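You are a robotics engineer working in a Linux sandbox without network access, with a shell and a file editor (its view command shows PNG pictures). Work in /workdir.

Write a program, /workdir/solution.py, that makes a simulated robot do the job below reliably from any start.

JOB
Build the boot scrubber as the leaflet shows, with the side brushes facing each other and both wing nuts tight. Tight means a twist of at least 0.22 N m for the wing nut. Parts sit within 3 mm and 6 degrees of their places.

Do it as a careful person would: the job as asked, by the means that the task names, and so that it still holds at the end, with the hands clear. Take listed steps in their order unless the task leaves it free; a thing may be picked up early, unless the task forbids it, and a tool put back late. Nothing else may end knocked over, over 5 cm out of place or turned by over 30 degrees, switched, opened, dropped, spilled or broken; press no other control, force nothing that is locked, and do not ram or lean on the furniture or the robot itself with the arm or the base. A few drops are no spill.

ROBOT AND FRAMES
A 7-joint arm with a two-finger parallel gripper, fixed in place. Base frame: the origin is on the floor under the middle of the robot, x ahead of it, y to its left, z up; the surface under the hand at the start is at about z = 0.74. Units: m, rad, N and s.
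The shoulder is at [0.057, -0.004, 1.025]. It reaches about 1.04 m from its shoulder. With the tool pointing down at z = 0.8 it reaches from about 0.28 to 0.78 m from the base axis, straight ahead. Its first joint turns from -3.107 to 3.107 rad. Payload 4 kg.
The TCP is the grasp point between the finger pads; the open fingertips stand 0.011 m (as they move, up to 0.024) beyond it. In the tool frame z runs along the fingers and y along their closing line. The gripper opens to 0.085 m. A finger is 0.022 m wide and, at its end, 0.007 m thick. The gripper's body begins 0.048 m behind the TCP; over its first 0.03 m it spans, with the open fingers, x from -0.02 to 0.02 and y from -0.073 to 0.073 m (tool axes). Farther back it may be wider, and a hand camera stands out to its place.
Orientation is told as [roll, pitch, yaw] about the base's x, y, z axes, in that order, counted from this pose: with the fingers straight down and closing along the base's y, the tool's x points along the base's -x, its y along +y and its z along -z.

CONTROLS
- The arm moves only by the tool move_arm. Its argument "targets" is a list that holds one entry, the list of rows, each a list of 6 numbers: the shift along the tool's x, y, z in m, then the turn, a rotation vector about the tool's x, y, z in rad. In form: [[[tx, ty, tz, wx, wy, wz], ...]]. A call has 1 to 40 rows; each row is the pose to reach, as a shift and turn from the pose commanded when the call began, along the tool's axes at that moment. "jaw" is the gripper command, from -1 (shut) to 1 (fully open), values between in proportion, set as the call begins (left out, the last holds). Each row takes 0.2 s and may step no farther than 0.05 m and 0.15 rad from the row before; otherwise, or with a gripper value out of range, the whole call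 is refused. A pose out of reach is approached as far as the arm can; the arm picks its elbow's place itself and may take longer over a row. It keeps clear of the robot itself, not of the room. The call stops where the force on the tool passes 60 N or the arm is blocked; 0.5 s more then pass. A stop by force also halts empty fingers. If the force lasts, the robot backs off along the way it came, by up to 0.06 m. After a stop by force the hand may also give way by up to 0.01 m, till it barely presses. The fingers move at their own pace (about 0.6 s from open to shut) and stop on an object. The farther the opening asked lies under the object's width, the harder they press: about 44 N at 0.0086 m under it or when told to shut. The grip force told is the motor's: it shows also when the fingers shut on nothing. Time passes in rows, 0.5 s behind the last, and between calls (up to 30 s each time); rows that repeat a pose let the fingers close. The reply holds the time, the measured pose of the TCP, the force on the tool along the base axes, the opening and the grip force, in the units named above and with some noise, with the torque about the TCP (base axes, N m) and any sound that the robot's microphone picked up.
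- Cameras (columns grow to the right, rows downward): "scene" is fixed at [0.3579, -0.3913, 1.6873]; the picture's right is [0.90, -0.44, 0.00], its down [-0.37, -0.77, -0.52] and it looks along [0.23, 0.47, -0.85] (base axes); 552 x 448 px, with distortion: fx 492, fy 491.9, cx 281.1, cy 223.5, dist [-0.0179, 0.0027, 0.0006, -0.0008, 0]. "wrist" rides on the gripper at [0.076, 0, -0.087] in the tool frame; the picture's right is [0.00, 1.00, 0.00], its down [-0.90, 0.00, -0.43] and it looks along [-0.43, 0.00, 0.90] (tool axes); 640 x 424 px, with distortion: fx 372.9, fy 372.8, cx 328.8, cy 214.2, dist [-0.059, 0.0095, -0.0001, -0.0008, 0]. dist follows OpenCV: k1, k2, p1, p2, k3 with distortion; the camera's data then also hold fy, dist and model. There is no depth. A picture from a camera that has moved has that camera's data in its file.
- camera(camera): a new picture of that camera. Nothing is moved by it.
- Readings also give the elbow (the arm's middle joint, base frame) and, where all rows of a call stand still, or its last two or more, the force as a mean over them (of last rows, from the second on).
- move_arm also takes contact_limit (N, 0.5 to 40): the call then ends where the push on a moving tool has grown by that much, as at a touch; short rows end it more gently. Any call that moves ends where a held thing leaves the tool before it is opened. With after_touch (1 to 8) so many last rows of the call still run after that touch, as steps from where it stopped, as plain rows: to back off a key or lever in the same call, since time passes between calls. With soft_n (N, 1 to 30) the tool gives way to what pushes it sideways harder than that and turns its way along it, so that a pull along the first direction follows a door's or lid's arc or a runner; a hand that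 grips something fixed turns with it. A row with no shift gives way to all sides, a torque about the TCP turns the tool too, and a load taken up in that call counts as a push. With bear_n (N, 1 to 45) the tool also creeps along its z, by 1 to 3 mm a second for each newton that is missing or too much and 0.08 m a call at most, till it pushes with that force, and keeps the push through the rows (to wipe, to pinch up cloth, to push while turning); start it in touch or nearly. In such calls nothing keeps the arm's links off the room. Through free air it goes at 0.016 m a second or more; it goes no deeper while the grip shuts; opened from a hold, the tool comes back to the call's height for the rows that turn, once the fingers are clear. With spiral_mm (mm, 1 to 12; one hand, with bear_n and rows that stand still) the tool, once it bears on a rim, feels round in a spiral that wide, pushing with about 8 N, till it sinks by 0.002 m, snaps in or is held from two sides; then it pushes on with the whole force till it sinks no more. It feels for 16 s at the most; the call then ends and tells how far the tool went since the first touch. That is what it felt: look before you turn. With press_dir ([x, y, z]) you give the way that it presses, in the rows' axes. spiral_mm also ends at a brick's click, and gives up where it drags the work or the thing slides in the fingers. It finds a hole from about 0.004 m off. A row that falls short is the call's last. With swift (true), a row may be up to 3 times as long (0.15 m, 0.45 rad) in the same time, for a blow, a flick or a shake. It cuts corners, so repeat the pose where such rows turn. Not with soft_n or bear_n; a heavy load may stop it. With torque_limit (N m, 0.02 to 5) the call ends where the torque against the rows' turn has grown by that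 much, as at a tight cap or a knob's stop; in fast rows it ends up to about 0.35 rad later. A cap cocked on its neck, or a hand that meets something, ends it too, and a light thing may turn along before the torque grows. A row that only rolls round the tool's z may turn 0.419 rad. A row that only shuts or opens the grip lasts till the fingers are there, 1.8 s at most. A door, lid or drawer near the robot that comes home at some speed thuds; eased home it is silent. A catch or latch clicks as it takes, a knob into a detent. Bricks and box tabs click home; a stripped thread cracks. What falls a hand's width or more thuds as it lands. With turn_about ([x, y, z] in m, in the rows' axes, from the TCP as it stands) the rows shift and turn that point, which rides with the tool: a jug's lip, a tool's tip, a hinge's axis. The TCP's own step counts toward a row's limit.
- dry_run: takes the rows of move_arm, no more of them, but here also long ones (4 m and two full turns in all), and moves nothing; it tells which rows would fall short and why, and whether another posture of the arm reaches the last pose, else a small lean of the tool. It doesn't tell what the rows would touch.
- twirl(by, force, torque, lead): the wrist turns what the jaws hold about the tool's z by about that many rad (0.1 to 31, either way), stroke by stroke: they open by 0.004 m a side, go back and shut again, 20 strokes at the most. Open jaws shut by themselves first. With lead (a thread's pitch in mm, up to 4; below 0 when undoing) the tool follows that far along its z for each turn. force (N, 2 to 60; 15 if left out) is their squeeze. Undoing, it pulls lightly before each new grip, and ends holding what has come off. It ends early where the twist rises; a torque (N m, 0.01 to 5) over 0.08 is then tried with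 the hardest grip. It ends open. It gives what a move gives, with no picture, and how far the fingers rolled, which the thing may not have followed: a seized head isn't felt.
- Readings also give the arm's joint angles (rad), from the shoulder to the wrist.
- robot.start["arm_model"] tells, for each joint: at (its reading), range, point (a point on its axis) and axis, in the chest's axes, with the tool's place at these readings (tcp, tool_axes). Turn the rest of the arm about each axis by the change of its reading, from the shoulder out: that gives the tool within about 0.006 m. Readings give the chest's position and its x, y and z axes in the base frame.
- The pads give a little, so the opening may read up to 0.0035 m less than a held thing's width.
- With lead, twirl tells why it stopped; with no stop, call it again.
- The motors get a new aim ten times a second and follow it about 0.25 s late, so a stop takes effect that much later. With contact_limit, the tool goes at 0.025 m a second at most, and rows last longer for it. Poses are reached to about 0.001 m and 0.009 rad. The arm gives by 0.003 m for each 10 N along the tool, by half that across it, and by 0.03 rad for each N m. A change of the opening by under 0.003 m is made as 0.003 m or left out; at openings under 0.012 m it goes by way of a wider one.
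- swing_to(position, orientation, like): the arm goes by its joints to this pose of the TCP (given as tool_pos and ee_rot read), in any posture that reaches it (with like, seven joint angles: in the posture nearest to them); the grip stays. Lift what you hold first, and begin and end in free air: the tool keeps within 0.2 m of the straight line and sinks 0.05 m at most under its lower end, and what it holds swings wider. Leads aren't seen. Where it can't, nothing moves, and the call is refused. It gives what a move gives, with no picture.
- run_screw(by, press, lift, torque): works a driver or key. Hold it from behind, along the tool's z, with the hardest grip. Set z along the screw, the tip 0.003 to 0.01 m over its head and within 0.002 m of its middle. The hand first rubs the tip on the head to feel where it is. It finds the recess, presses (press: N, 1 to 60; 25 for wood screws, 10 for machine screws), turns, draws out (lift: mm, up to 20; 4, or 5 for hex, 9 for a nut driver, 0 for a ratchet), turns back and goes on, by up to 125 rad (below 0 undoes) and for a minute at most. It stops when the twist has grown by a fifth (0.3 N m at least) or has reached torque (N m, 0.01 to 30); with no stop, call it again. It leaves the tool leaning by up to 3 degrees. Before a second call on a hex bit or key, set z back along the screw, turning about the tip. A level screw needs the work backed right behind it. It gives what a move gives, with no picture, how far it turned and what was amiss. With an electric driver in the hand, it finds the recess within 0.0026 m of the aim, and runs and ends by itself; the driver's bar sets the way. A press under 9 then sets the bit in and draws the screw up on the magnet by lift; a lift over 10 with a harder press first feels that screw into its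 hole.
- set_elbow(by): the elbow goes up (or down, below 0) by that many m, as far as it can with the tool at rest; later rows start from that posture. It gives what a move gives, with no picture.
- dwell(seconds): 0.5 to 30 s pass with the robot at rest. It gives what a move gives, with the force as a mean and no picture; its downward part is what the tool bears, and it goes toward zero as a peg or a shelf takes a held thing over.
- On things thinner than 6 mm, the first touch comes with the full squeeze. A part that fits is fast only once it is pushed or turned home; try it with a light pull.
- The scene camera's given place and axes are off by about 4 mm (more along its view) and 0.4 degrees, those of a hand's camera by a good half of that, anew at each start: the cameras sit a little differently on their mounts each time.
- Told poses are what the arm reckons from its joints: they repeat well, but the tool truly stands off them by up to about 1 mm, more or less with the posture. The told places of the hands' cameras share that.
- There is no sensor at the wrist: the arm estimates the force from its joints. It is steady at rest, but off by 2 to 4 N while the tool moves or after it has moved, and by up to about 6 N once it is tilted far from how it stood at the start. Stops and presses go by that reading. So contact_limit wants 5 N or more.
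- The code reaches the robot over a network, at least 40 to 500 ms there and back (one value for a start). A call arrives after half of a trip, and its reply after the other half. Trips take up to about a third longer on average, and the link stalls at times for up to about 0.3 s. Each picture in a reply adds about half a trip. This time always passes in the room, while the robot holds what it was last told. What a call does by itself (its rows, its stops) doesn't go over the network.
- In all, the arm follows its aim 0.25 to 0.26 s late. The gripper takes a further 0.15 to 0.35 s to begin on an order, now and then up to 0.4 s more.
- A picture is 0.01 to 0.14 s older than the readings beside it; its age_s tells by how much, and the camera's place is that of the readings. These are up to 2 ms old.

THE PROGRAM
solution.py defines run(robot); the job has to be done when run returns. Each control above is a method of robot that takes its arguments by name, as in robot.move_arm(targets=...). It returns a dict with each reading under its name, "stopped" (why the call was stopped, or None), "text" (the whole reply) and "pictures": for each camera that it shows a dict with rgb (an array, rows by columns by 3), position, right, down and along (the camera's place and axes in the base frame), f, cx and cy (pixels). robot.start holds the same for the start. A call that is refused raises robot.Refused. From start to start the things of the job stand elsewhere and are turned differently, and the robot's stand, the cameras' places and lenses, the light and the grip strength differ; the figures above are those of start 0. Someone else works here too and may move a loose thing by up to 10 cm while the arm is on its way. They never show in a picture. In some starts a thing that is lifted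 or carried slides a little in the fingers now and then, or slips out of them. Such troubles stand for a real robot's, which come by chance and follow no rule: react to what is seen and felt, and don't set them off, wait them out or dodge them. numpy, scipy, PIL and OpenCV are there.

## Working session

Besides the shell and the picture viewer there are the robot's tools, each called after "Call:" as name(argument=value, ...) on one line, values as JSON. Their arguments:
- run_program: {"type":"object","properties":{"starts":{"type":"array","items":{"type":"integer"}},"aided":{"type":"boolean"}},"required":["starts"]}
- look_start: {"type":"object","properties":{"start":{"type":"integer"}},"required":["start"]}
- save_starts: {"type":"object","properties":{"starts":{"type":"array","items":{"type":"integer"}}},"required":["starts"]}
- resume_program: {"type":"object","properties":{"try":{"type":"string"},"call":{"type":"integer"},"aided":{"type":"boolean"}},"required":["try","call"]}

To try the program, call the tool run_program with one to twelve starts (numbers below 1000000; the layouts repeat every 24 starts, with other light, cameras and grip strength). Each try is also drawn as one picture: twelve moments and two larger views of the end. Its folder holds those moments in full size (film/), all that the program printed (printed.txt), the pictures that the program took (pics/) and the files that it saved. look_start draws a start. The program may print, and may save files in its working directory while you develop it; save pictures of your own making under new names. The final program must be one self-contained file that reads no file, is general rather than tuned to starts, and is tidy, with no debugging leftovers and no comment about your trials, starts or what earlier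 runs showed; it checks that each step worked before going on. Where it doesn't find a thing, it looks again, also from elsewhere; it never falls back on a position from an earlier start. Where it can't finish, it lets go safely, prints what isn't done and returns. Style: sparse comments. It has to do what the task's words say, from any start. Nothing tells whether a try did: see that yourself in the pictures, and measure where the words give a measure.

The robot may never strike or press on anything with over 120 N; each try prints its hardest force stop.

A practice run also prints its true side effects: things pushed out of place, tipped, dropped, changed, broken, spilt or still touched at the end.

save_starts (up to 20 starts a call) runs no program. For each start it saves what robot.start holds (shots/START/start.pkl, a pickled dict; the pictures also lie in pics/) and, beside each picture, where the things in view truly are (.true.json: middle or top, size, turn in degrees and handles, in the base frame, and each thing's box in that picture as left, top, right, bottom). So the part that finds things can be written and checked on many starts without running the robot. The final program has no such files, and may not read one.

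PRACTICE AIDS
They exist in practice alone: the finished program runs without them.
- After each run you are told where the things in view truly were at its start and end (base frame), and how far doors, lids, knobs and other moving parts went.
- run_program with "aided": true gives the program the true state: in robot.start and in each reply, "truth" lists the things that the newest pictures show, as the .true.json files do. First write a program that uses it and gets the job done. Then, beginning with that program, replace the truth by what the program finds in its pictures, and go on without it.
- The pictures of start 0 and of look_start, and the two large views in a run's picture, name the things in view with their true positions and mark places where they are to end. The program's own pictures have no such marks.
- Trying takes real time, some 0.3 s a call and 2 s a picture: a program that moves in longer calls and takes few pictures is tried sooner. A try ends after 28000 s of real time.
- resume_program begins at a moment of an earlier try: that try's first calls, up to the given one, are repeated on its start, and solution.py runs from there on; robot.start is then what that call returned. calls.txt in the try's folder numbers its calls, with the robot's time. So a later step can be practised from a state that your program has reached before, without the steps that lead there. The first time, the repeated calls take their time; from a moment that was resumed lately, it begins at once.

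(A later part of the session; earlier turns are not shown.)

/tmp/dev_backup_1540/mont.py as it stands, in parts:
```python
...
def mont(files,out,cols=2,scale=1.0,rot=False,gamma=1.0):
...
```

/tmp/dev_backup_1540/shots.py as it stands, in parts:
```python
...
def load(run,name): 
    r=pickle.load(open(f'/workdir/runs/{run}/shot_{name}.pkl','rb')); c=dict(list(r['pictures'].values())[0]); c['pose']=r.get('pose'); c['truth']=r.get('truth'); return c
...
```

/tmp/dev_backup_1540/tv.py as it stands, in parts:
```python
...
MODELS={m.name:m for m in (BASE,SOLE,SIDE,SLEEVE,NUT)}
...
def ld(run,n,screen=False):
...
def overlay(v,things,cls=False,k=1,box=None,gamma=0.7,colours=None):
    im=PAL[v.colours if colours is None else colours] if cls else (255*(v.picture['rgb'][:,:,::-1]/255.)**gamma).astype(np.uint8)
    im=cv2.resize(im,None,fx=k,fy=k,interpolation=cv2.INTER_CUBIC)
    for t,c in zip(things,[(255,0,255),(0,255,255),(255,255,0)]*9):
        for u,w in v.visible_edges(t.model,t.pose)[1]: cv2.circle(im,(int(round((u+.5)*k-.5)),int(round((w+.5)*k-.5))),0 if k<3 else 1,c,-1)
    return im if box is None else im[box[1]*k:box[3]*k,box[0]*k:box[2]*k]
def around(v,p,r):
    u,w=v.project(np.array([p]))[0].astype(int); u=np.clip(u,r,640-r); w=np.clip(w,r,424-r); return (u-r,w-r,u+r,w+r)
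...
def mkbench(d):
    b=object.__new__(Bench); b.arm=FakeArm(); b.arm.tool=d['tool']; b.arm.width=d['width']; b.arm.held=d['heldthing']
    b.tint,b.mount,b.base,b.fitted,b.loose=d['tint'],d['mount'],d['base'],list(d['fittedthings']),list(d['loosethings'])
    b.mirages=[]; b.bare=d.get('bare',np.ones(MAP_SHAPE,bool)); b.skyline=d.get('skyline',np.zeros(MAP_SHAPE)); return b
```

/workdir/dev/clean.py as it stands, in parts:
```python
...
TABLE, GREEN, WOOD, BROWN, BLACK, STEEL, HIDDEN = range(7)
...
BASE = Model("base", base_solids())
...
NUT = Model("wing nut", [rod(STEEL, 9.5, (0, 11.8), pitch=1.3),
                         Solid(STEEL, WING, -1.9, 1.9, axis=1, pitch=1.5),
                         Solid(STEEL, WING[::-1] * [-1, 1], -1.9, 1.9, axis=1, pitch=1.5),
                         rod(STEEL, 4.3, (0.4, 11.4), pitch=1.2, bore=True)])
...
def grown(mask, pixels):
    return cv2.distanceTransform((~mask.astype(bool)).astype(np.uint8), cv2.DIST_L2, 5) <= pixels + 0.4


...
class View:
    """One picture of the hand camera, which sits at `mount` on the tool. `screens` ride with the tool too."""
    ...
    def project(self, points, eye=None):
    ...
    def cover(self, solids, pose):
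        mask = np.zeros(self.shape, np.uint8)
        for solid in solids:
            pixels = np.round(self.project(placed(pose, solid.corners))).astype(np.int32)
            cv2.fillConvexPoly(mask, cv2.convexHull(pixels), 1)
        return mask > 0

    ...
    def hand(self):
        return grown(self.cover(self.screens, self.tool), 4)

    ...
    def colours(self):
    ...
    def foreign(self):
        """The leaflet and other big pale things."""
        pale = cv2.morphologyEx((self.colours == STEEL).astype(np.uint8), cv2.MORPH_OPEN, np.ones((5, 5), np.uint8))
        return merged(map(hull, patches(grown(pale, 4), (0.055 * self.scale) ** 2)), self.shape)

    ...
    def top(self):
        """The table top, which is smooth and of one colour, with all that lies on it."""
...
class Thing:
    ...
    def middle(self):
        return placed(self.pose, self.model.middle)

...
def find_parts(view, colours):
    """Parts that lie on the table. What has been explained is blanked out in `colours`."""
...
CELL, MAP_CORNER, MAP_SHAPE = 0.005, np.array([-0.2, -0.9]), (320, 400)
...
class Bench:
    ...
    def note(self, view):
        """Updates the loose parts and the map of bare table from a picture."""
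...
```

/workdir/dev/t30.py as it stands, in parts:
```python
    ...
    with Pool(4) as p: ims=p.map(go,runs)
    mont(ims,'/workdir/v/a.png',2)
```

Call:
run_program(starts=[89,59,60,61,62,63,64,66,67,68,69,70])

```text
start 89: the program ran to its end; ended at 1514 s after 509 calls; force stops 0; side effects: none; picture: runs/025_start89/film.png
truly, at the start (base frame, m): scrubber base middle [0.536, 0.046, 0.795], turned -168.0 degrees; sole brush middle [0.7, 0.312, 0.759], turned 60.0 degrees; riser sleeve middle [0.522, 0.216, 0.76], turned -81.0 degrees; side brush middle [0.434, 0.248, 0.762], turned 155.0 degrees; sole brush middle [0.538, -0.377, 0.759], turned -17.0 degrees; riser sleeve middle [0.74, 0.043, 0.76], turned -10.0 degrees; side brush middle [0.662, -0.134, 0.762], turned 146.0 degrees; wing nut middle [0.638, 0.501, 0.751], turned 56.0 degrees; wing nut middle [0.799, -0.236, 0.751], turned -90.0 degrees
truly, at the end (base frame, m): scrubber base middle [0.536, 0.046, 0.795], turned -168.0 degrees; sole brush middle [0.528, 0.085, 0.771], turned 12.0 degrees; side brush middle [0.458, 0.029, 0.814], turned -168.0 degrees; sole brush middle [0.545, 0.007, 0.771], turned 12.0 degrees; side brush middle [0.615, 0.063, 0.814], turned 12.0 degrees; wing nut middle [0.626, 0.065, 0.848], turned 38.0 degrees; wing nut middle [0.446, 0.026, 0.848], turned 32.0 degrees; leaflet middle [0.874, 0.05, 0.873], turned -92.0 degrees
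setback: a wing nut is nowhere to be seen
setback: the fingers did not close on what they should have
The boot scrubber is built and both wing nuts are tight.

start 59: the program ran to its end; ended at 833 s after 346 calls; force stops 0; side effects: none; picture: runs/025_start59/film.png
truly, at the start (base frame, m): scrubber base middle [0.649, 0.029, 0.795], turned -51.0 degrees; sole brush middle [0.646, 0.372, 0.759], turned 18.0 degrees; riser sleeve middle [0.601, 0.263, 0.76], turned 6.0 degrees; side brush middle [0.725, 0.486, 0.762], turned 99.0 degrees; sole brush middle [0.76, -0.162, 0.759], turned -15.0 degrees; riser sleeve middle [0.514, -0.152, 0.76], turned -12.0 degrees; side brush middle [0.714, -0.349, 0.762], turned -132.0 degrees; wing nut middle [0.466, 0.266, 0.751], turned -79.0 degrees; wing nut middle [0.589, -0.159, 0.751], turned 133.0 degrees
truly, at the end (base frame, m): scrubber base middle [0.649, 0.029, 0.795], turned -51.0 degrees; sole brush middle [0.68, 0.053, 0.771], turned -51.0 degrees; side brush middle [0.599, 0.091, 0.814], turned 129.0 degrees; sole brush middle [0.618, 0.003, 0.771], turned -51.0 degrees; riser sleeve middle [0.706, -0.043, 0.772], turned 131.0 degrees; side brush middle [0.7, -0.034, 0.814], turned -51.0 degrees; wing nut middle [0.591, 0.1, 0.848], turned -140.0 degrees; wing nut middle [0.706, -0.043, 0.848], turned -156.0 degrees; leaflet middle [0.919, 0.166, 0.873], turned -93.0 degrees
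setback: the sole brush slipped out of the fingers
setback: the side brush slipped out of the fingers
setback: the side brush slipped out of the fingers
The boot scrubber is built and both wing nuts are tight.

start 60: the program ran to its end; ended at 844 s after 337 calls; force stops 0; side effects: none; picture: runs/025_start60/film.png
truly, at the start (base frame, m): scrubber base middle [0.61, 0.1, 0.795], turned -90.0 degrees; sole brush middle [0.792, 0.383, 0.759], turned -42.0 degrees; riser sleeve middle [0.4, 0.205, 0.76], turned -53.0 degrees; side brush middle [0.567, 0.334, 0.762], turned 54.0 degrees; sole brush middle [0.715, -0.223, 0.759], turned -3.0 degrees; riser sleeve middle [0.543, -0.071, 0.76], turned 45.0 degrees; side brush middle [0.461, -0.305, 0.762], turned 0.0 degrees; wing nut middle [0.479, 0.031, 0.751], turned 102.0 degrees; wing nut middle [0.476, -0.119, 0.751], turned 148.0 degrees
truly, at the end (base frame, m): scrubber base middle [0.61, 0.1, 0.795], turned -90.0 degrees; sole brush middle [0.571, 0.101, 0.771], turned 90.0 degrees; side brush middle [0.611, 0.181, 0.814], turned 90.0 degrees; sole brush middle [0.65, 0.1, 0.771], turned 90.0 degrees; side brush middle [0.609, 0.02, 0.814], turned -91.0 degrees; wing nut middle [0.61, 0.008, 0.848], turned -153.0 degrees; wing nut middle [0.611, 0.192, 0.848], turned -122.0 degrees; leaflet middle [0.875, 0.079, 0.873], turned -101.0 degrees
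setback: the fingers did not close on what they should have
setback: the wing nut slipped out of the fingers
The boot scrubber is built and both wing nuts are tight.

start 61: the program ran to its end; ended at 615 s after 291 calls; force stops 0; side effects: none; picture: runs/025_start61/film.png
truly, at the start (base frame, m): scrubber base middle [0.561, -0.165, 0.795], turned 99.0 degrees; sole brush middle [0.803, 0.466, 0.759], turned 167.0 degrees; riser sleeve middle [0.627, 0.101, 0.76], turned 72.0 degrees; side brush middle [0.573, 0.561, 0.762], turned -113.0 degrees; sole brush middle [0.533, 0.087, 0.759], turned 137.0 degrees; riser sleeve middle [0.726, 0.256, 0.76], turned -66.0 degrees; side brush middle [0.75, 0.044, 0.762], turned 123.0 degrees; wing nut middle [0.52, 0.367, 0.751], turned -74.0 degrees; wing nut middle [0.747, -0.119, 0.751], turned -56.0 degrees
truly, at the end (base frame, m): scrubber base middle [0.561, -0.165, 0.795], turned 99.0 degrees; sole brush middle [0.601, -0.159, 0.771], turned 99.0 degrees; side brush middle [0.575, -0.244, 0.814], turned -81.0 degrees; sole brush middle [0.522, -0.172, 0.771], turned 100.0 degrees; side brush middle [0.548, -0.086, 0.814], turned 99.0 degrees; wing nut middle [0.576, -0.256, 0.848], turned -156.0 degrees; wing nut middle [0.546, -0.074, 0.848], turned 14.0 degrees
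The boot scrubber is built and both wing nuts are tight.

start 62: the program ran to its end; ended at 619 s after 292 calls; force stops 0; side effects: none; picture: runs/025_start62/film.png
truly, at the start (base frame, m): scrubber base middle [0.557, 0.09, 0.795], turned 19.0 degrees; sole brush middle [0.878, 0.365, 0.759], turned -173.0 degrees; riser sleeve middle [0.726, 0.011, 0.76], turned -37.0 degrees; side brush middle [0.532, 0.327, 0.762], turned 152.0 degrees; sole brush middle [0.782, 0.167, 0.759], turned -78.0 degrees; riser sleeve middle [0.644, -0.143, 0.76], turned -149.0 degrees; side brush middle [0.7, -0.302, 0.762], turned -166.0 degrees; wing nut middle [0.709, 0.316, 0.751], turned 1.0 degrees; wing nut middle [0.735, -0.065, 0.751], turned 74.0 degrees
truly, at the end (base frame, m): scrubber base middle [0.557, 0.09, 0.795], turned 18.0 degrees; sole brush middle [0.57, 0.052, 0.771], turned -162.0 degrees; side brush middle [0.633, 0.116, 0.814], turned 18.0 degrees; sole brush middle [0.545, 0.128, 0.771], turned 18.0 degrees; side brush middle [0.482, 0.064, 0.814], turned -161.0 degrees; wing nut middle [0.47, 0.061, 0.848], turned 39.0 degrees; wing nut middle [0.645, 0.119, 0.848], turned 40.0 degrees
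The boot scrubber is built and both wing nuts are tight.

start 63: the program ran to its end; ended at 689 s after 325 calls; force stops 0; side effects: none; picture: runs/025_start63/film.png
truly, at the start (base frame, m): scrubber base middle [0.704, 0.16, 0.795], turned 3.0 degrees; sole brush middle [0.791, 0.394, 0.759], turned 48.0 degrees; riser sleeve middle [0.628, 0.356, 0.76], turned 49.0 degrees; side brush middle [0.784, 0.534, 0.762], turned 101.0 degrees; sole brush middle [0.584, -0.008, 0.759], turned 9.0 degrees; riser sleeve middle [0.6, -0.129, 0.76], turned -176.0 degrees; side brush middle [0.66, -0.236, 0.762], turned -153.0 degrees; wing nut middle [0.53, 0.122, 0.751], turned -24.0 degrees; wing nut middle [0.708, -0.003, 0.751], turned 99.0 degrees
truly, at the end (base frame, m): scrubber base middle [0.63, 0.148, 0.795], turned -1.0 degrees; sole brush middle [0.631, 0.189, 0.771], turned 179.0 degrees; side brush middle [0.55, 0.149, 0.814], turned 179.0 degrees; sole brush middle [0.629, 0.109, 0.771], turned -1.0 degrees; side brush middle [0.71, 0.147, 0.814], turned -1.0 degrees; wing nut middle [0.538, 0.15, 0.848], turned 43.0 degrees; wing nut middle [0.722, 0.147, 0.848], turned -136.0 degrees; leaflet middle [0.969, 0.115, 0.873], turned -89.0 degrees
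setback: the side brush slipped out of the fingers
The boot scrubber is built and both wing nuts are tight.

start 64: the program ran to its end; ended at 556 s after 264 calls; force stops 0; side effects: none; picture: runs/025_start64/film.png
truly, at the start (base frame, m): scrubber base middle [0.685, 0.059, 0.795], turned 75.0 degrees; sole brush middle [0.437, 0.118, 0.759], turned 64.0 degrees; riser sleeve middle [0.609, 0.417, 0.76], turned 107.0 degrees; side brush middle [0.611, 0.283, 0.762], turned 10.0 degrees; sole brush middle [0.546, -0.186, 0.759], turned -163.0 degrees; riser sleeve middle [0.654, -0.199, 0.76], turned 60.0 degrees; side brush middle [0.67, -0.315, 0.762], turned 46.0 degrees; wing nut middle [0.72, 0.269, 0.751], turned 54.0 degrees; wing nut middle [0.535, -0.105, 0.751], turned -92.0 degrees
truly, at the end (base frame, m): scrubber base middle [0.685, 0.059, 0.795], turned 75.0 degrees; sole brush middle [0.647, 0.07, 0.771], turned 75.0 degrees; side brush middle [0.664, -0.019, 0.814], turned -105.0 degrees; sole brush middle [0.724, 0.049, 0.771], turned -106.0 degrees; side brush middle [0.707, 0.136, 0.814], turned 74.0 degrees; wing nut middle [0.71, 0.147, 0.848], turned 42.0 degrees; wing nut middle [0.661, -0.03, 0.848], turned 34.0 degrees; leaflet middle [0.938, 0.109, 0.873], turned -97.0 degrees
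The boot scrubber is built and both wing nuts are tight.

start 66: the program ran to its end; ended at 646 s after 284 calls; force stops 0; side effects: none; picture: runs/025_start66/film.png
truly, at the start (base frame, m): scrubber base middle [0.544, 0.113, 0.795], turned -24.0 degrees; sole brush middle [0.723, 0.358, 0.759], turned -126.0 degrees; riser sleeve middle [0.423, 0.297, 0.76], turned -71.0 degrees; side brush middle [0.512, 0.54, 0.762], turned -118.0 degrees; sole brush middle [0.622, -0.115, 0.759], turned -91.0 degrees; riser sleeve middle [0.604, 0.295, 0.76], turned 122.0 degrees; side brush middle [0.505, -0.077, 0.762], turned 85.0 degrees; wing nut middle [0.623, 0.477, 0.751], turned -105.0 degrees; wing nut middle [0.504, -0.259, 0.751], turned -94.0 degrees
truly, at the end (base frame, m): scrubber base middle [0.544, 0.113, 0.795], turned -24.0 degrees; sole brush middle [0.561, 0.149, 0.771], turned 156.0 degrees; side brush middle [0.618, 0.08, 0.814], turned -24.0 degrees; sole brush middle [0.528, 0.077, 0.771], turned -24.0 degrees; riser sleeve middle [0.628, 0.075, 0.772], turned 76.0 degrees; side brush middle [0.471, 0.146, 0.814], turned 156.0 degrees; wing nut middle [0.46, 0.151, 0.848], turned -126.0 degrees; wing nut middle [0.628, 0.076, 0.848], turned 39.0 degrees; leaflet middle [0.885, 0.163, 0.873], turned -90.0 degrees
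The boot scrubber is built and both wing nuts are tight.

start 67: the program ran to its end; ended at 635 s after 284 calls; force stops 0; side effects: none; picture: runs/025_start67/film.png
truly, at the start (base frame, m): scrubber base middle [0.533, -0.039, 0.795], turned -179.0 degrees; sole brush middle [0.764, 0.33, 0.759], turned 166.0 degrees; riser sleeve middle [0.617, 0.185, 0.76], turned 84.0 degrees; side brush middle [0.568, 0.406, 0.762], turned 88.0 degrees; sole brush middle [0.743, 0.009, 0.759], turned -120.0 degrees; riser sleeve middle [0.738, 0.099, 0.76], turned 178.0 degrees; side brush middle [0.742, -0.144, 0.762], turned -90.0 degrees; wing nut middle [0.533, 0.251, 0.751], turned -105.0 degrees; wing nut middle [0.69, 0.154, 0.751], turned 33.0 degrees
truly, at the end (base frame, m): scrubber base middle [0.533, -0.039, 0.795], turned -179.0 degrees; sole brush middle [0.534, -0.08, 0.771], turned -179.0 degrees; side brush middle [0.454, -0.041, 0.814], turned -179.0 degrees; sole brush middle [0.533, 0.0, 0.771], turned -179.0 degrees; riser sleeve middle [0.625, -0.037, 0.772], turned 174.0 degrees; side brush middle [0.614, -0.038, 0.814], turned 1.0 degrees; wing nut middle [0.625, -0.037, 0.848], turned -156.0 degrees; wing nut middle [0.441, -0.042, 0.848], turned 29.0 degrees
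setback: the hand met something on its way in
The boot scrubber is built and both wing nuts are tight.

start 68: the program ran to its end; ended at 682 s after 298 calls; force stops 0; side effects: none; picture: runs/025_start68/film.png
truly, at the start (base frame, m): scrubber base middle [0.61, 0.318, 0.795], turned 98.0 degrees; sole brush middle [0.76, 0.68, 0.759], turned -167.0 degrees; riser sleeve middle [0.451, 0.517, 0.76], turned 121.0 degrees; side brush middle [0.375, 0.698, 0.762], turned -39.0 degrees; sole brush middle [0.755, 0.05, 0.759], turned 124.0 degrees; riser sleeve middle [0.409, 0.471, 0.76], turned 178.0 degrees; side brush middle [0.432, 0.117, 0.762], turned -149.0 degrees; wing nut middle [0.536, 0.594, 0.751], turned 157.0 degrees; wing nut middle [0.484, 0.28, 0.751], turned 82.0 degrees
truly, at the end (base frame, m): scrubber base middle [0.61, 0.318, 0.795], turned 98.0 degrees; sole brush middle [0.571, 0.313, 0.771], turned -82.0 degrees; riser sleeve middle [0.623, 0.227, 0.772], turned 171.0 degrees; side brush middle [0.597, 0.396, 0.814], turned 96.0 degrees; sole brush middle [0.649, 0.324, 0.771], turned -82.0 degrees; side brush middle [0.621, 0.239, 0.814], turned -82.0 degrees; wing nut middle [0.597, 0.409, 0.848], turned -116.0 degrees; wing nut middle [0.623, 0.227, 0.848], turned 57.0 degrees; leaflet middle [0.878, 0.405, 0.873], turned -89.0 degrees
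The boot scrubber is built and both wing nuts are tight.

start 69: the program ran to its end; ended at 758 s after 314 calls; force stops 0; side effects: none; picture: runs/025_start69/film.png
truly, at the start (base frame, m): scrubber base middle [0.749, 0.101, 0.795], turned 77.0 degrees; sole brush middle [0.894, 0.434, 0.759], turned -27.0 degrees; riser sleeve middle [0.552, 0.06, 0.76], turned -74.0 degrees; side brush middle [0.623, 0.421, 0.762], turned 156.0 degrees; sole brush middle [0.72, -0.261, 0.759], turned 131.0 degrees; riser sleeve middle [0.674, 0.281, 0.76], turned -106.0 degrees; side brush middle [0.492, -0.079, 0.762], turned 163.0 degrees; wing nut middle [0.699, 0.361, 0.751], turned 90.0 degrees; wing nut middle [0.773, -0.134, 0.751], turned -37.0 degrees
truly, at the end (base frame, m): scrubber base middle [0.714, 0.094, 0.795], turned 93.0 degrees; sole brush middle [0.754, 0.096, 0.771], turned 94.0 degrees; side brush middle [0.71, 0.174, 0.814], turned 93.0 degrees; sole brush middle [0.674, 0.092, 0.771], turned -87.0 degrees; riser sleeve middle [0.709, 0.186, 0.772], turned 140.0 degrees; side brush middle [0.718, 0.013, 0.814], turned -87.0 degrees; wing nut middle [0.709, 0.185, 0.848], turned 49.0 degrees; wing nut middle [0.719, 0.002, 0.848], turned 27.0 degrees; leaflet middle [1.011, 0.036, 0.873], turned -89.0 degrees
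The boot scrubber is built and both wing nuts are tight.

start 70: the program ran to its end; ended at 706 s after 343 calls; force stops 0; side effects: none; picture: runs/025_start70/film.png
truly, at the start (base frame, m): scrubber base middle [0.636, 0.113, 0.795], turned 28.0 degrees; sole brush middle [0.57, 0.343, 0.759], turned -44.0 degrees; riser sleeve middle [0.804, 0.296, 0.76], turned -5.0 degrees; side brush middle [0.628, 0.535, 0.762], turned -12.0 degrees; sole brush middle [0.76, -0.096, 0.759], turned 48.0 degrees; riser sleeve middle [0.626, -0.251, 0.76], turned -28.0 degrees; side brush middle [0.621, -0.094, 0.762], turned 63.0 degrees; wing nut middle [0.517, 0.458, 0.751], turned -32.0 degrees; wing nut middle [0.506, -0.098, 0.751], turned 45.0 degrees
truly, at the end (base frame, m): scrubber base middle [0.636, 0.113, 0.795], turned 28.0 degrees; sole brush middle [0.618, 0.148, 0.771], turned 29.0 degrees; side brush middle [0.707, 0.152, 0.814], turned 29.0 degrees; sole brush middle [0.656, 0.078, 0.771], turned 29.0 degrees; side brush middle [0.567, 0.075, 0.814], turned -152.0 degrees; wing nut middle [0.717, 0.157, 0.848], turned 45.0 degrees; wing nut middle [0.556, 0.07, 0.848], turned 14.0 degrees; leaflet middle [0.94, 0.035, 0.873], turned -91.0 degrees
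setback: the sole brush slipped out of the fingers
setback: the wing nut slipped out of the fingers
The boot scrubber is built and both wing nuts are tight.
```

```bash
cd /workdir; grep -E "loose|SETB|EXAM|SEARCH|PLAN spot|SEATED|look" runs/025_start89/log.txt | awk '{ if ($2=="look") {l=$3} else print "L" l, $0}' | cut -c1-210 | head -90
```

```text
L9 [19]   loose riser sleeve [520.2, 214.8, 740.0] yaw 83.0 tilt 0.0 m26 
L9 [19]   loose riser sleeve [737.9, 42.3, 740.0] yaw -27.7 tilt 0.0 m24 
L9 [19]   loose side brush [651.3, -127.8, 740.0] yaw 56.5 tilt 0.0 m19 
L9 [19]   loose wing nut [635.6, 500.3, 740.0] yaw 56.3 tilt 0.0 m18 
L9 [19]   loose sole brush [537.4, -379.0, 740.0] yaw 162.8 tilt 0.0 m15 
L9 [19]   loose side brush [422.8, 251.9, 740.0] yaw 65.5 tilt 0.0 m15 
L9 [19]   loose sole brush [697.9, 311.3, 740.0] yaw 60.1 tilt 0.0 m6 
L13 [27] EXAMINE [795.4, 89.9, 760.0] [[0.37, 0.0, 0.0]] [] 2s
L16 [33] EXAMINE [791.1, 139.9, 760.0] [[0.24, 0.0, 0.0]] [] 2s
L19 [39] EXAMINE [787.3, 186.4, 760.0] [[0.32, 0.78, 0.27]] [] 2s
L22 [45] EXAMINE [781.4, 45.9, 760.0] [[0.3, 0.0, 0.0]] [] 2s
L26 [53] EXAMINE [783.2, -96.4, 760.0] [[0.34, 0.81, 0.31]] [] 2s
L29 [59] EXAMINE [772.2, -137.6, 760.0] [[0.33, 0.74, 0.4]] [] 2s
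L32 [65] EXAMINE [770.8, -63.5, 760.0] [[0.58, 0.0, 0.0]] [] 2s
L35 [71] EXAMINE [542.9, -650.6, 760.0] [[0.0, 0.14, 0.14]] [] 1s
L38 [77] EXAMINE [950.6, -494.1, 760.0] [[0.15, 0.97, 0.68]] [] 2s
L43 [87] EXAMINE [802.4, 236.8, 760.0] [[0.27, 0.85, 0.42]] [] 2s
L47 [95] EXAMINE [367.3, 738.8, 760.0] [[0.11, 0.74, 0.7]] [] 2s
L54 [109] EXAMINE [924.8, -479.8, 760.0] [[0.28, 0.77, 0.84]] [] 2s
L58 [117] EXAMINE [899.8, -505.5, 760.0] [[0.32, 0.47, 0.99]] [] 2s
L61 [123] SETBACK a wing nut is nowhere to be seen
L64 [135] SEATED sole brush 1 False [[0.83, 0.88, 1.68, 0.09, 2.63, 0.26]] 
L68 [143] SEATED sole brush 4 True [[0.69, 0.84, 0.09, 0.49, -2.52, 0.45]] 
L71 [155] SEATED sole brush 1 True [[0.87, 0.89, -0.44, 0.05, 2.46, 0.29]] 
L74 [167] SEATED riser sleeve 1 True [[0.8, 1.0, -0.48, -0.14, 0.42, 0.16]] 
L77 [180] SEATED riser sleeve 1 True [[0.84, 0.95, -0.42, 0.53, 0.69, 0.26]] 
L80 [193] SEATED side brush 1 True [[0.88, 0.93, 0.15, 0.01, 1.05, 0.35]] 
L83 [205] SEATED side brush 1 True [[0.85, 0.93, 0.38, 0.75, 1.87, 0.6]] 
L88 [215] EXAMINE [783.4, -109.5, 760.0] [[0.32, 0.74, 0.36]] [] 2s
L91 [221] EXAMINE [773.3, -145.9, 760.0] [[0.31, 0.59, 0.43]] [] 2s
L94 [227] EXAMINE [769.8, -76.0, 760.0] [[0.36, 0.79, 0.32]] [] 2s
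L98 [235] EXAMINE [544.3, -649.6, 760.0] [[0.01, 0.1, 0.05]] [] 2s
L101 [241] EXAMINE [948.4, -493.4, 760.0] [[0.16, 0.99, 0.74]] [] 3s
L106 [251] EXAMINE [803.4, 235.7, 760.0] [[0.26, 0.75, 0.39]] [] 3s
L110 [259] EXAMINE [371.3, 738.0, 760.0] [[0.12, 0.75, 0.74]] [] 2s
L116 [271] EXAMINE [790.9, 258.3, 760.0] [[0.27, 0.85, 0.47]] [] 2s
L120 [280] EXAMINE [925.2, -480.3, 760.0] [[0.15, 0.99, 0.79]] [] 2s
L124 [288] EXAMINE [900.0, -504.2, 760.0] [[0.29, 0.44, 1.0]] [] 2s
L127 [294] EXAMINE [792.7, -237.7, 760.0] [[0.58, 0.3, 1.0]] ['wing nut [798.9, -236.3, 740.0] yaw -90.1 tilt 0.0 m978x '] 2s
L127 [294] SEARCHED wing nut ['wing nut [798.9, -236.3, 740.0] yaw -90.1 tilt 0.0 m881x ', 'wing nut [639.1, 499.4, 740.0] yaw 54.8 tilt 0.0 m14 ']
L127 [294] PLAN spot [0.54, -0.34, 0.77, 0.0, -0.25, 0.0] wing nut [798.9, -236.3, 740.0] yaw -90.1 tilt 0.0 m881x  polar [0.77, -0.31, 0.77, -0.17, -0.18, -0.77] w 19.0 open 0.059 0.1s
L127 [294] PLAN spot [0.54, -0.34, 0.77, 0.0, -0.25, 0.0] wing nut [798.9, -236.3, 740.0] yaw -90.1 tilt 0.0 m881x  polar [0.77, -0.31, 0.77, -0.17, -0.18, -0.77] w 19.0 open 0.059 0.1s
L128 [297] PLAN spot [0.54, -0.34, 0.77, 0.0, -0.25, 0.0] wing nut [798.9, -236.3, 740.0] yaw -90.1 tilt 0.0 m0x  polar [0.77, -0.31, 0.77, -0.17, -0.18, -0.77] w 19.0 open 0.059 0.1s
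L128 [300] SETBACK the fingers did not close on what they should have
L132 [311] EXAMINE [941.7, -489.1, 760.0] [[0.26, 0.5, 1.0]] [] 3s
L135 [317] EXAMINE [746.0, -236.9, 760.0] [[0.47, 0.33, 1.0]] ['wing nut [746.6, -234.4, 740.0] yaw -85.6 tilt 0.0 m1120x '] 2s
L135 [317] SEARCHED wing nut ['wing nut [746.6, -234.4, 740.0] yaw -85.6 tilt 0.0 m1008x ', 'wing nut [639.1, 499.4, 740.0] yaw 54.8 tilt 0.0 m12 ']
L135 [317] PLAN spot [0.54, -0.34, 0.77, 0.0, -0.25, 0.0] wing nut [746.6, -234.4, 740.0] yaw -85.6 tilt 0.0 m1008x  polar [0.72, -0.32, 0.77, -0.23, -0.1, -1.17] w 19.0 open 0.045 0.1s
L135 [317] PLAN spot [0.54, -0.34, 0.77, 0.0, -0.25, 0.0] wing nut [746.6, -234.4, 740.0] yaw -85.6 tilt 0.0 m1008x  polar [0.72, -0.32, 0.77, -0.23, -0.1, -1.17] w 19.0 open 0.045 0.1s
L136 [319] PLAN spot [0.54, -0.34, 0.77, 0.0, -0.25, 0.0] wing nut [746.6, -234.4, 740.0] yaw -85.6 tilt 0.0 m0x  polar [0.72, -0.32, 0.77, -0.23, -0.1, -1.17] w 19.0 open 0.045 0.1s
L139 [403] SEATED wing nut 1 True [[0.82, 0.62, 0.33, -0.09, 1.63, 0.64]] 
L143 [412] PLAN spot [0.54, 0.74, 0.77, 0.0, -0.25, 0.0] wing nut [639.1, 499.4, 740.0] yaw 54.8 tilt 0.0 m9  polar [0.76, 0.71, 0.77, 0.06, -0.24, 0.25] w 19.0 open 0.045 0.1s
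L143 [412] PLAN spot [0.54, 0.74, 0.77, 0.0, -0.25, 0.0] wing nut [639.1, 499.4, 740.0] yaw 54.8 tilt 0.0 m9  polar [0.76, 0.71, 0.77, 0.06, -0.24, 0.25] w 19.0 open 0.045 0.1s
L144 [414] PLAN spot [0.54, 0.74, 0.77, 0.0, -0.25, 0.0] wing nut [638.0, 501.0, 740.0] yaw -123.4 tilt 0.0 m33  polar [0.76, 0.71, 0.77, 0.07, -0.24, 0.28] w 19.0 open 0.045 0.1s
L147 [500] SEATED wing nut 1 True [[0.79, 0.7, -0.04, -0.25, 0.54, 0.04]] 
L151 [508] SEATED sole brush 4 True [[0.71, 0.83, 0.28, 0.66, -1.91, 0.42]] 
L151 [508] SEATED sole brush 4 True [[0.7, 0.86, -0.2, 0.23, -2.29, 0.25]] 
L151 [508] SEATED side brush 4 True [[0.79, 0.85, -0.03, 0.43, 0.44, 0.47]] 
L151 [508] SEATED side brush 4 True [[0.75, 0.8, -0.37, 1.11, 0.73, 0.63]] 
L151 [508] SEATED wing nut 4 True [[0.77, 0.56, -0.08, 0.08, 0.6, 0.48]] 
L151 [508] SEATED wing nut 4 True [[0.72, 0.39, 0.42, -0.15, 0.8, 0.72]] 
```

```bash
cd /workdir; sed -n 180,420p dev/b_see.py
```

```text
    def find_edges(self, pixels, normals, reach):
        """Distance along each normal to the likeliest edge, and how clear that edge is (0 to 1)."""
        steps = np.arange(-reach - 1, reach + 1.01, 0.5)
        across = normals[:, ::-1] * [1, -1]
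        profile = 0
        for side in (-1, 0, 1):
            grid = ((pixels + side * across)[:, None] + steps[:, None] * normals[:, None]).astype(np.float32)
            profile = profile + cv2.remap(self.smooth, grid, None, cv2.INTER_CUBIC, borderMode=cv2.BORDER_REPLICATE)
        slope = norm(profile[:, 2:] - profile[:, :-2], axis=2) / 3
        before, here, after, steps = slope[:, :-2], slope[:, 1:-1], slope[:, 2:], steps[2:-2]
        peaks = here * (here >= before) * (here >= after)
        best = np.arange(len(pixels)), (np.sqrt(peaks) * np.exp(-(steps / reach) ** 2)).argmax(1)
        curve = np.minimum(before[best] - 2 * here[best] + after[best], -1e-6)
        fraction = np.clip(0.25 * (before[best] - after[best]) / curve, -0.25, 0.25)
        gloom = np.clip(np.sqrt(3 * 70 / np.maximum(profile.mean((1, 2)), 1)), 1, 2)
        return steps[best[1]] + fraction, np.clip((gloom * peaks[best] - 3) / 10, 0, 1)


# How far a pose may give in each of its six freedoms, in m and rad.
ON_TABLE = np.array([0.02, 0.02, 0, 0, 0, 0.3])
LEVEL = np.array([0.003, 0.003, 0.003, 0, 0, 0.1])
ANYHOW = np.array([0.003, 0.003, 0.003, 0.1, 0.1, 0.1])
IN_HAND = np.array([0.004, 0.001, 0.003, 0.005, 0.06, 0.01])
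MOUNT = np.array([0.003, 0.003, 0.003, 0.003, 0.003, 0.003])


def upright_at(model, pose):
    return frame(placed(pose, model.middle))


def fit_edges(views, model, pose, give, about=None, reaches=(6, 4, 3, 2), mount=None):
    """Pose that lays the model's edges on those in the pictures, and the share of edges that agree.

    Given a mount, the camera's seat on the hand is fitted as well and returned in place of the share.
    """
    about = upright_at(model, pose) if about is None else about
    spread = np.r_[give, np.zeros(6) if mount is None else MOUNT]
    free = np.flatnonzero(spread)
    state, share = np.zeros(12), 0.0

    def pixels_of(view, points, state):
        eye = view.eye if mount is None else view.tool @ stepped(mount, state[6:])
        return view.project(placed(nudged(pose, about, state[:6]), points), eye)

    for reach in reaches:
        found = []
        for view in views:
            points, _, normals = view.visible_edges(model, nudged(pose, about, state[:6]))
            if len(points) > 5:
                pixels = pixels_of(view, points, state)
                slopes = [((pixels_of(view, points, state + 1e-6 * np.eye(12)[k]) - pixels) * normals).sum(1) / 1e-6
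                          for k in free]
                found.append(np.c_[(*view.find_edges(pixels, normals, reach), *slopes)])
        if not found:
            break
        found = np.vstack(found)
        misses, clear, slopes = found[:, 0], found[:, 1], found[:, 2:]
        stiffness, step = 4 / spread[free] ** 2, np.zeros(len(free))
        for _ in range(6):
            weights = clear / (1 + ((misses - slopes @ step) / max(0.5, reach / 4)) ** 2)
            step = np.linalg.solve(slopes.T @ (slopes * weights[:, None]) + np.diag(stiffness),
                                   slopes.T @ (weights * misses) - stiffness * state[free])
        state[free] += step
        share = float(np.mean(np.sqrt(clear) * (np.abs(misses - slopes @ step) < 1)))
    fitted = nudged(pose, about, state[:6])
    return (fitted, share) if mount is None else (fitted, stepped(mount, state[6:]))


def climb(score, model, pose, steps, axes=None, halvings=3):
    """Pattern search for the pose with the highest score, about the model's middle and along its axes or these."""
    best, steps = score(pose), np.array(steps, float)
    for _ in range(halvings + 1):
        for _ in range(8):
            before = best
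            for k, sign in product(np.flatnonzero(steps), (1, -1)):
                about = pose @ frame(model.middle)
                if axes is not None:
                    about[:3, :3] = axes
                trial = nudged(pose, about, sign * steps[k] * np.eye(6)[k])
                value = score(trial)
                if value > best:
                    best, pose = value, trial
            if best == before:
                break
        steps /= 2
    return best, pose


class Thing:
    """A model at a pose. `merit` tells how well one picture showed it; an examined thing was fitted to several."""

    def __init__(self, model, pose, merit=0.0, examined=False):
        self.model, self.pose, self.merit, self.examined = model, pose, merit, examined

    @property
    def middle(self):
        return placed(self.pose, self.model.middle)

    @property
    def solids(self):
        return [solid.at(self.pose) for solid in self.model.solids]

    @property
    def upright(self):
        return self.pose[2, 2] > 0.995

    def overlaps(self, other):
        return norm(self.middle - other.middle) < (self.model.size.min() + other.model.size.min()) / 2.4


def lay_over(view, model, pixel, colours, rest):
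    """The pose near a pixel that agrees best with the picture, and its share of matching edges."""
    def score(pose):
        return view.match(model, pose, colours)[0]

    x, y, _ = view.at_height(pixel, placed(model.resting(rest), model.middle)[2])
    poses = [model.resting(spun(yaw) @ rest, x, y) for yaw in np.arange(20) * PI / 10]
    if model is not NUT:  # steel mirrors the table, so its colours say little
        step = model.size.min() / 4
        climbs = [climb(score, model, pose, (step, step, 0, 0, 0, 0.15)) for pose in sorted(poses, key=score)[-3:]]
        best = max(climbs, key=lambda found: found[0])[1]
        poses = [best @ frame((along, 0, 0)) for along in (-0.002, 0, 0.002)]
    reach = max(3, 0.002 * view.scale)
    fits = [fit_edges([view], model, pose, ON_TABLE, reaches=(1.5 * reach, reach, 2)) for pose in poses]
    return max(fits, key=lambda fit: fit[1])


def small_patches(mask, most):
    _, labels, stats, _ = cv2.connectedComponentsWithStats(mask.astype(np.uint8))
    return mask & (stats[:, cv2.CC_STAT_AREA] < most)[labels]


def densest(seeds, blur):
    _, peak, _, pixel = cv2.minMaxLoc(cv2.GaussianBlur(seeds.astype(np.float32), (0, 0), blur))
    return pixel if peak > 0.2 else None


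def find_base(view, model):
    """The base as a picture shows it, if it does."""
    pixel = densest(np.isin(view.colours, model.stuffs) & view.top, 0.04 * view.scale)
    if pixel is None:
        return None
    pose, share = lay_over(view, model, pixel, view.colours, frame())
    agreement, sight = view.agreement(model, pose)
    return Thing(BASE, pose, sight * share) if sight > 0.4 and agreement > 0.6 else None


def find_parts(view, colours):
    """Parts that lie on the table. What has been explained is blanked out in `colours`."""
    things = []
    for models, least_agreement, least_share in (([SOLE, SIDE], 0.55, 0.4), ([SLEEVE], 0.35, 0.6), ([NUT], -0.1, 0.55)):
        _, girth, length = view.scale * np.sort(models[0].size)
        blobs = (colours != TABLE) & (colours != HIDDEN) & ~view.foreign
        seeds = np.isin(colours, models[0].stuffs) & view.top & small_patches(blobs, 7 * girth * length)
        for _ in range(6):
            pixel = densest(seeds, 0.4 * girth)
            if pixel is None:
                break
            fits = [(model, *lay_over(view, model, pixel, colours, frame())) for model in models]
            model, pose, share = max(fits, key=lambda fit: view.match(fit[0], fit[1], colours)[0])
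            agreement, seen, whole = view.match(model, pose, colours)
            cover = grown(view.cover(model.solids, pose), 3)
            ring = colours[grown(cover, 5) & ~cover]
            alone = np.sum(ring == TABLE) / max(np.sum(ring != HIDDEN), 1)
            seeds &= ~cover & (cv2.circle(np.zeros(view.shape, np.uint8), pixel, int(girth / 2), 1, -1) == 0)
            if seen > 0.7 * whole and agreement > least_agreement * seen and share > least_share and alone > 0.65:
                things.append(Thing(model, pose, (seen / whole) ** 3 * share * np.sqrt(view.scale)))
                colours[cover] = HIDDEN
    return things


def middle_of_colours(views, colours, model, point):
    """The middle of the space near the point that shows the model's colours in all the pictures."""
    pitch, span = model.size.min() / 6, 0.05 + model.size.max() / 2
    grid = np.moveaxis(np.mgrid[-span:span:pitch, -span:span:pitch, 0.004:0.14:pitch], 0, -1)
    points, votes = grid.reshape(-1, 3) + [*point[:2], TABLE_Z], 1
    for view, seen in zip(views, colours):
        seen = view.sample(seen, view.project(points), HIDDEN)
        votes = votes * (np.isin(seen, model.stuffs) + 0.2 * (seen == HIDDEN) + 0.01)
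    dense = gaussian_filter(votes.reshape(grid.shape[:3]), 2) * np.exp(-(norm(grid[..., :2], axis=-1) / span) ** 2)
    middle = points[dense.argmax()]
    for _ in range(6):
        middle = np.average(points, 0, votes * np.exp(-(norm(points - middle, axis=1) / model.size.max() * 1.7) ** 4))
    return middle


def tidied(model, pose):
    """Of the poses that look alike, the one with z upward and, for a sleeve, with y level."""
    if model in REVERSIBLE and pose[2, 2] < 0:
        pose = nudged(pose, pose @ frame(model.middle), [0, 0, 0, 0, PI, 0])
    return pose @ spun(heading(pose[2, :2])) if model is SLEEVE else pose


def fit_anyhow(views, model, point, known):
    """The part near the point, however it has tumbled, if the pictures show one."""
    colours = [view.unexplained(known) for view in views]
    if model is NUT:  # it is as pale as the leaflet
        colours = [np.where(view.foreign & ~view.top, HIDDEN, seen) for view, seen in zip(views, colours)]

    def match(pose):
        return np.sum([view.match(model, pose, seen) for view, seen in zip(views, colours)], 0)

    def score(pose):
        return match(pose)[0]

    def sunk(pose):
        return max(TABLE_Z - 0.002 - placed(pose, model.corners)[:, 2].min(), 0)

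    def fitted(pose, give):
        pose, share = fit_edges(views, model.among(known, pose), pose, give, upright_at(model, pose), (7, 5, 3, 2))
        return tidied(model, pose), share

    middle, step, fits = middle_of_colours(views, colours, model, point), model.size.min() / 5, []
    for up in RESTS:
        poses = [model.resting(spun(yaw) @ frame(turn=between(up, UP)), *middle[:2]) for yaw in np.arange(24) * PI / 12]
        poses += [raised(pose, max(middle[2] - placed(pose, model.middle)[2], 0)) for pose in poses]
        starts = []
        for pose in sorted(poses, key=score, reverse=True):
            if len(starts) < 3 and all(apart(pose, start)[1] > 0.7 for start in starts):
                starts.append(pose)
        starts += [climb(score, model, pose, (step, step, step, 0.15, 0.15, 0.15), halvings=2)[1] for pose in starts]
        fits += [fitted(pose, ANYHOW) for pose in starts]
    best = max(1, *(score(pose) for pose, _ in fits))
    pose, share = max(fits, key=lambda fit: fit[1] + score(fit[0]) / best - 40 * sunk(fit[0]))
    if pose[2, 2] > 0.97:
        pose_level = nudged(pose, upright_at(model, pose), [0, 0, 0, *between(pose[:3, 2], UP)])
        if pose_level[2, 3] < TABLE_Z + 0.003:
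            level = fitted(raised(pose_level, TABLE_Z - pose_level[2, 3]), LEVEL * [1, 1, 0, 1, 1, 1])
        else:
            level = fitted(pose_level, LEVEL)
        pose, share = level if level[1] > share - 0.12 or sunk(pose) else (pose, share)
    agreement, seen, whole = match(pose)
    least_share, least_agreement = {NUT: (0.43, 0.25), SLEEVE: (0.42, 0.7)}.get(model, (0.3, 0.7))
    DEBUG.append((share, agreement / max(seen, 1), seen / whole))
    if share > 0.62 and seen > 0.5 * whole:
        least_agreement = min(least_agreement, 0.5)
    if share > least_share and agreement > least_agreement * seen and seen > 0.25 * whole:
        return Thing(model, pose, agreement, examined=True)
    return None
```

```bash
cd /workdir/dev; cat > t32.py <<'E'
from tv import *
run=sys.argv[1]; P=np.array(eval(sys.argv[2])); last=int(sys.argv[3])
_,d10=ld(run,10)
ims=[]
for n in range(1,last+1):
    v,d=ld(run,n)
    if n<=5: v=View(v.picture,v.tool,v.screens,d10['tint'],d10['mount'])
    u,w=v.project(P[None])[0]
    if not(10<u<630 and 10<w<414) or v.hand[int(w),int(u)] or (inv(v.eye)@np.r_[P,1])[2]<0: continue
    box=around(v,P,30)
    seeds=(v.colours==STEEL)
    blur=cv2.GaussianBlur(seeds.astype(np.float32),(0,0),0.4*v.scale*.022)
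    f=[t for t in find_parts(v,v.colours.copy()) if t.model is NUT and norm(t.middle-P)<.02]
    print(n,'scale',round(v.scale),'top',v.top[int(w),int(u)],'foreign',v.foreign[int(w),int(u)],'dens %.2f'%blur[int(w)-3:int(w)+4,int(u)-3:int(u)+4].max(),'found',len(f))
    a=overlay(v,[],k=2,box=box,gamma=1); c=overlay(v,[],cls=True,k=2,box=box); cv2.putText(a,str(n),(2,12),0,0.4,(0,0,255),1)
    ims.append(np.vstack([a,c]))
mont(ims[:30],'/workdir/v/a.png',10)
E
python3 t32.py 025_start89 '[.799,-.236,.749]' 128
```

```text
3 scale 776 top False foreign False dens 0.18 found 0
4 scale 776 top True foreign False dens 0.28 found 0
10 scale 775 top True foreign False dens 0.12 found 0
24 scale 1582 top True foreign False dens 0.10 found 0
25 scale 1398 top True foreign False dens 0.32 found 1
26 scale 1579 top True foreign False dens 0.28 found 0
27 scale 1580 top True foreign False dens 0.21 found 1
28 scale 1394 top True foreign False dens 0.34 found 1
29 scale 1584 top True foreign False dens 0.12 found 0
30 scale 1582 top True foreign False dens 0.08 found 0
31 scale 1392 top True foreign False dens 0.31 found 1
33 scale 776 top True foreign False dens 0.30 found 0
39 scale 777 top False foreign False dens 0.19 found 0
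55 scale 775 top True foreign False dens 0.20 found 0
61 scale 775 top True foreign False dens 0.15 found 0
81 scale 1560 top True foreign False dens 0.17 found 0
84 scale 775 top True foreign False dens 0.17 found 0
86 scale 1587 top True foreign False dens 0.27 found 0
87 scale 1396 top True foreign False dens 0.33 found 1
88 scale 1586 top True foreign False dens 0.11 found 0
89 scale 1587 top True foreign False dens 0.11 found 0
90 scale 1395 top True foreign False dens 0.34 found 1
91 scale 1583 top True foreign False dens 0.21 found 0
93 scale 1398 top True foreign False dens 0.32 found 1
94 scale 1579 top True foreign False dens 0.08 found 0
95 scale 776 top True foreign False dens 0.30 found 0
102 scale 777 top False foreign False dens 0.17 found 0
121 scale 775 top True foreign False dens 0.23 found 1
125 scale 1577 top True foreign False dens 0.20 found 0
126 scale 1390 top True foreign False dens 0.34 found 1
127 scale 1587 top True foreign False dens 0.20 found 0
128 scale 1555 top True foreign False dens 0.37 found 1
```

View /workdir/v/a.png

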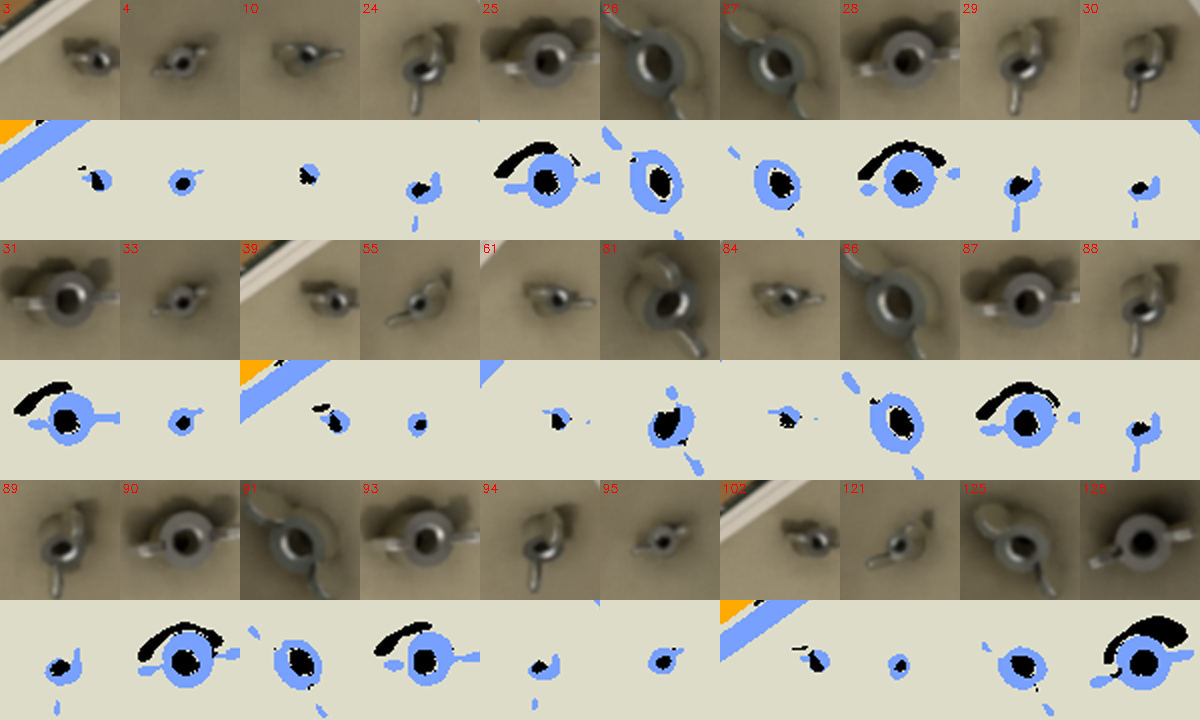

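```bash
cd /workdir/dev; sed -n '/^\[297\]/,/^\[303\]/p' ../runs/025_start89/log.txt | cut -c1-200; cat > t33.py <<'E'
from tv import *
import glob,json
from multiprocessing import Pool
def truth(run):
    n=int(run.split('start')[1])%24; out=[]
    for f in glob.glob(f'/workdir/shots/{n}/pics/*.true.json'):
        d=json.load(open(f))
        for t in (d if isinstance(d,list) else d.get('things',d)):
            if not any(norm(np.array(t['centre'])-o['centre'])<.005 for o in out): out.append(t)
    return out
def survey(run):
    _,d10=ld(run,10); vs=[]
    for n in range(1,6):
        v,d=ld(run,n); vs.append(View(v.picture,v.tool,v.screens,d10['tint'],d10['mount']))
    return vs,d10
def go(run):
    vs,d10=survey(run); b=mkbench(d10); b.loose=[]; b.bare=np.zeros(MAP_SHAPE,bool); T=truth(run)
    hits={i:0 for i in range(len(T))}
    for v in vs:
        before=list(b.loose); 
        c=v.colours.copy(); c[grown(v.cover(BASE.solids,b.base),4)]=HIDDEN
        for t in find_parts(v,c):
            for i,x in enumerate(T):
                if x['name']==t.model.name and norm(t.middle-x['centre'])<.012: hits[i]+=1
        b.note(v)
    missed=[(x['name'],x['centre'][:2],hits[i]) for i,x in enumerate(T) if x['name'] in MODELS and 'base' not in x['name'] and not any(t.model.name==x['name'] and norm(t.middle-x['centre'])<.012 for t in b.loose)]
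    false=[(t.model.name,np.round(t.middle[:2],3).tolist()) for t in b.loose if not any(t.model.name==x['name'] and norm(t.middle-x['centre'])<.012 for x in T)]
    return run,missed,false,[hits[i] for i,x in enumerate(T) if x['name']=='wing nut']
if __name__=='__main__':
    runs=sorted(f.split('/')[-1] for p in sys.argv[1:] for f in glob.glob(f'/workdir/runs/{p}') if os.path.exists(f+'/v10.pkl'))
    with Pool(2) as p: res=p.map(go,runs)
    for r,m,f,h in res:
        if m or f: print(r,'missed',m,'false',f)
    print(len(res),np.bincount([x for r in res for x in r[3]]))
E
time python3 t33.py '021_*' '022_*' '024_*' '025_*'
```

```text
[297]   look 128 t 946
[297] PLAN spot [0.54, -0.34, 0.77, 0.0, -0.25, 0.0] wing nut [798.9, -236.3, 740.0] yaw -90.1 tilt 0.0 m0x  polar [0.77, -0.31, 0.77, -0.17, -0.18, -0.77] w 19.0 open 0.059 0.1s
[298]    . move 2 {'jaw': 0.39} p [786.2, -214.3, 855.6] r [0.002, 0.251, 2.07] F [0.5, 1.1, 0.2] Mz 0.03 w 0.0592 0.0 q [-0.024, 0.218, 1.337, -0.895]
[299]    . move 5 {'contact_limit': 12} p [797.5, -233.6, 768.7] r [0.002, 0.251, 2.07] F [0.9, -0.5, 0.6] Mz -0.08 w 0.0592 0.1 q [-0.014, 0.211, 1.246, -0.887]
[300]    . move 1 {'jaw': -1.0} p [797.4, -233.2, 769.0] r [0.0, 0.251, 2.07] F [2.1, -0.7, -1.4] Mz -0.09 w 0.0 30.6 q [-0.014, 0.211, 1.243, -0.888]
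[300] SETBACK the fingers did not close on what they should have
[301]    . move 1 {'jaw': -0.67} p [797.4, -233.2, 769.0] r [0.0, 0.251, 2.07] F [1.9, -0.6, -1.5] Mz -0.09 w 0.0141 0.1 q [-0.014, 0.211, 1.243, -0.888]
[302]    . move 3  p [793.0, -224.0, 807.2] r [0.0, 0.251, 2.07] F [0.5, 0.3, -0.9] Mz -0.08 w 0.0141 0.0 q [-0.012, 0.209, 1.276, -0.894]
[303]    . move 8  p [765.3, -218.6, 950.0] r [0.0, 0.251, 2.072] F [1.0, 0.8, -0.6] Mz 0.0 w 0.0141 0.1 q [-0.009, 0.195, 1.497, -0.846]
021_start29 missed [('sole brush', [0.678, 0.367], 0), ('side brush', [0.457, 0.077], 0)] false []
021_start33 missed [('side brush', [0.442, 0.084], 0)] false []
022_start38 missed [('wing nut', [0.735, -0.065], 0)] false []
022_start40 missed [] false [('wing nut', [0.889, 0.32])]
022_start47 missed [('side brush', [0.416, 0.089], 0)] false []
024_start53 missed [('sole brush', [0.678, 0.367], 0), ('side brush', [0.457, 0.077], 0)] false []
024_start54 missed [('wing nut', [0.763, 0.135], 0)] false []
024_start57 missed [('side brush', [0.442, 0.084], 0)] false []
024_start65 missed [('wing nut', [0.799, -0.236], 0)] false []
025_start89 missed [('wing nut', [0.799, -0.236], 0)] false []
48 [ 4 36 42 14]
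real	2m4.920s
user	4m2.758s
sys	0m1.130s
```

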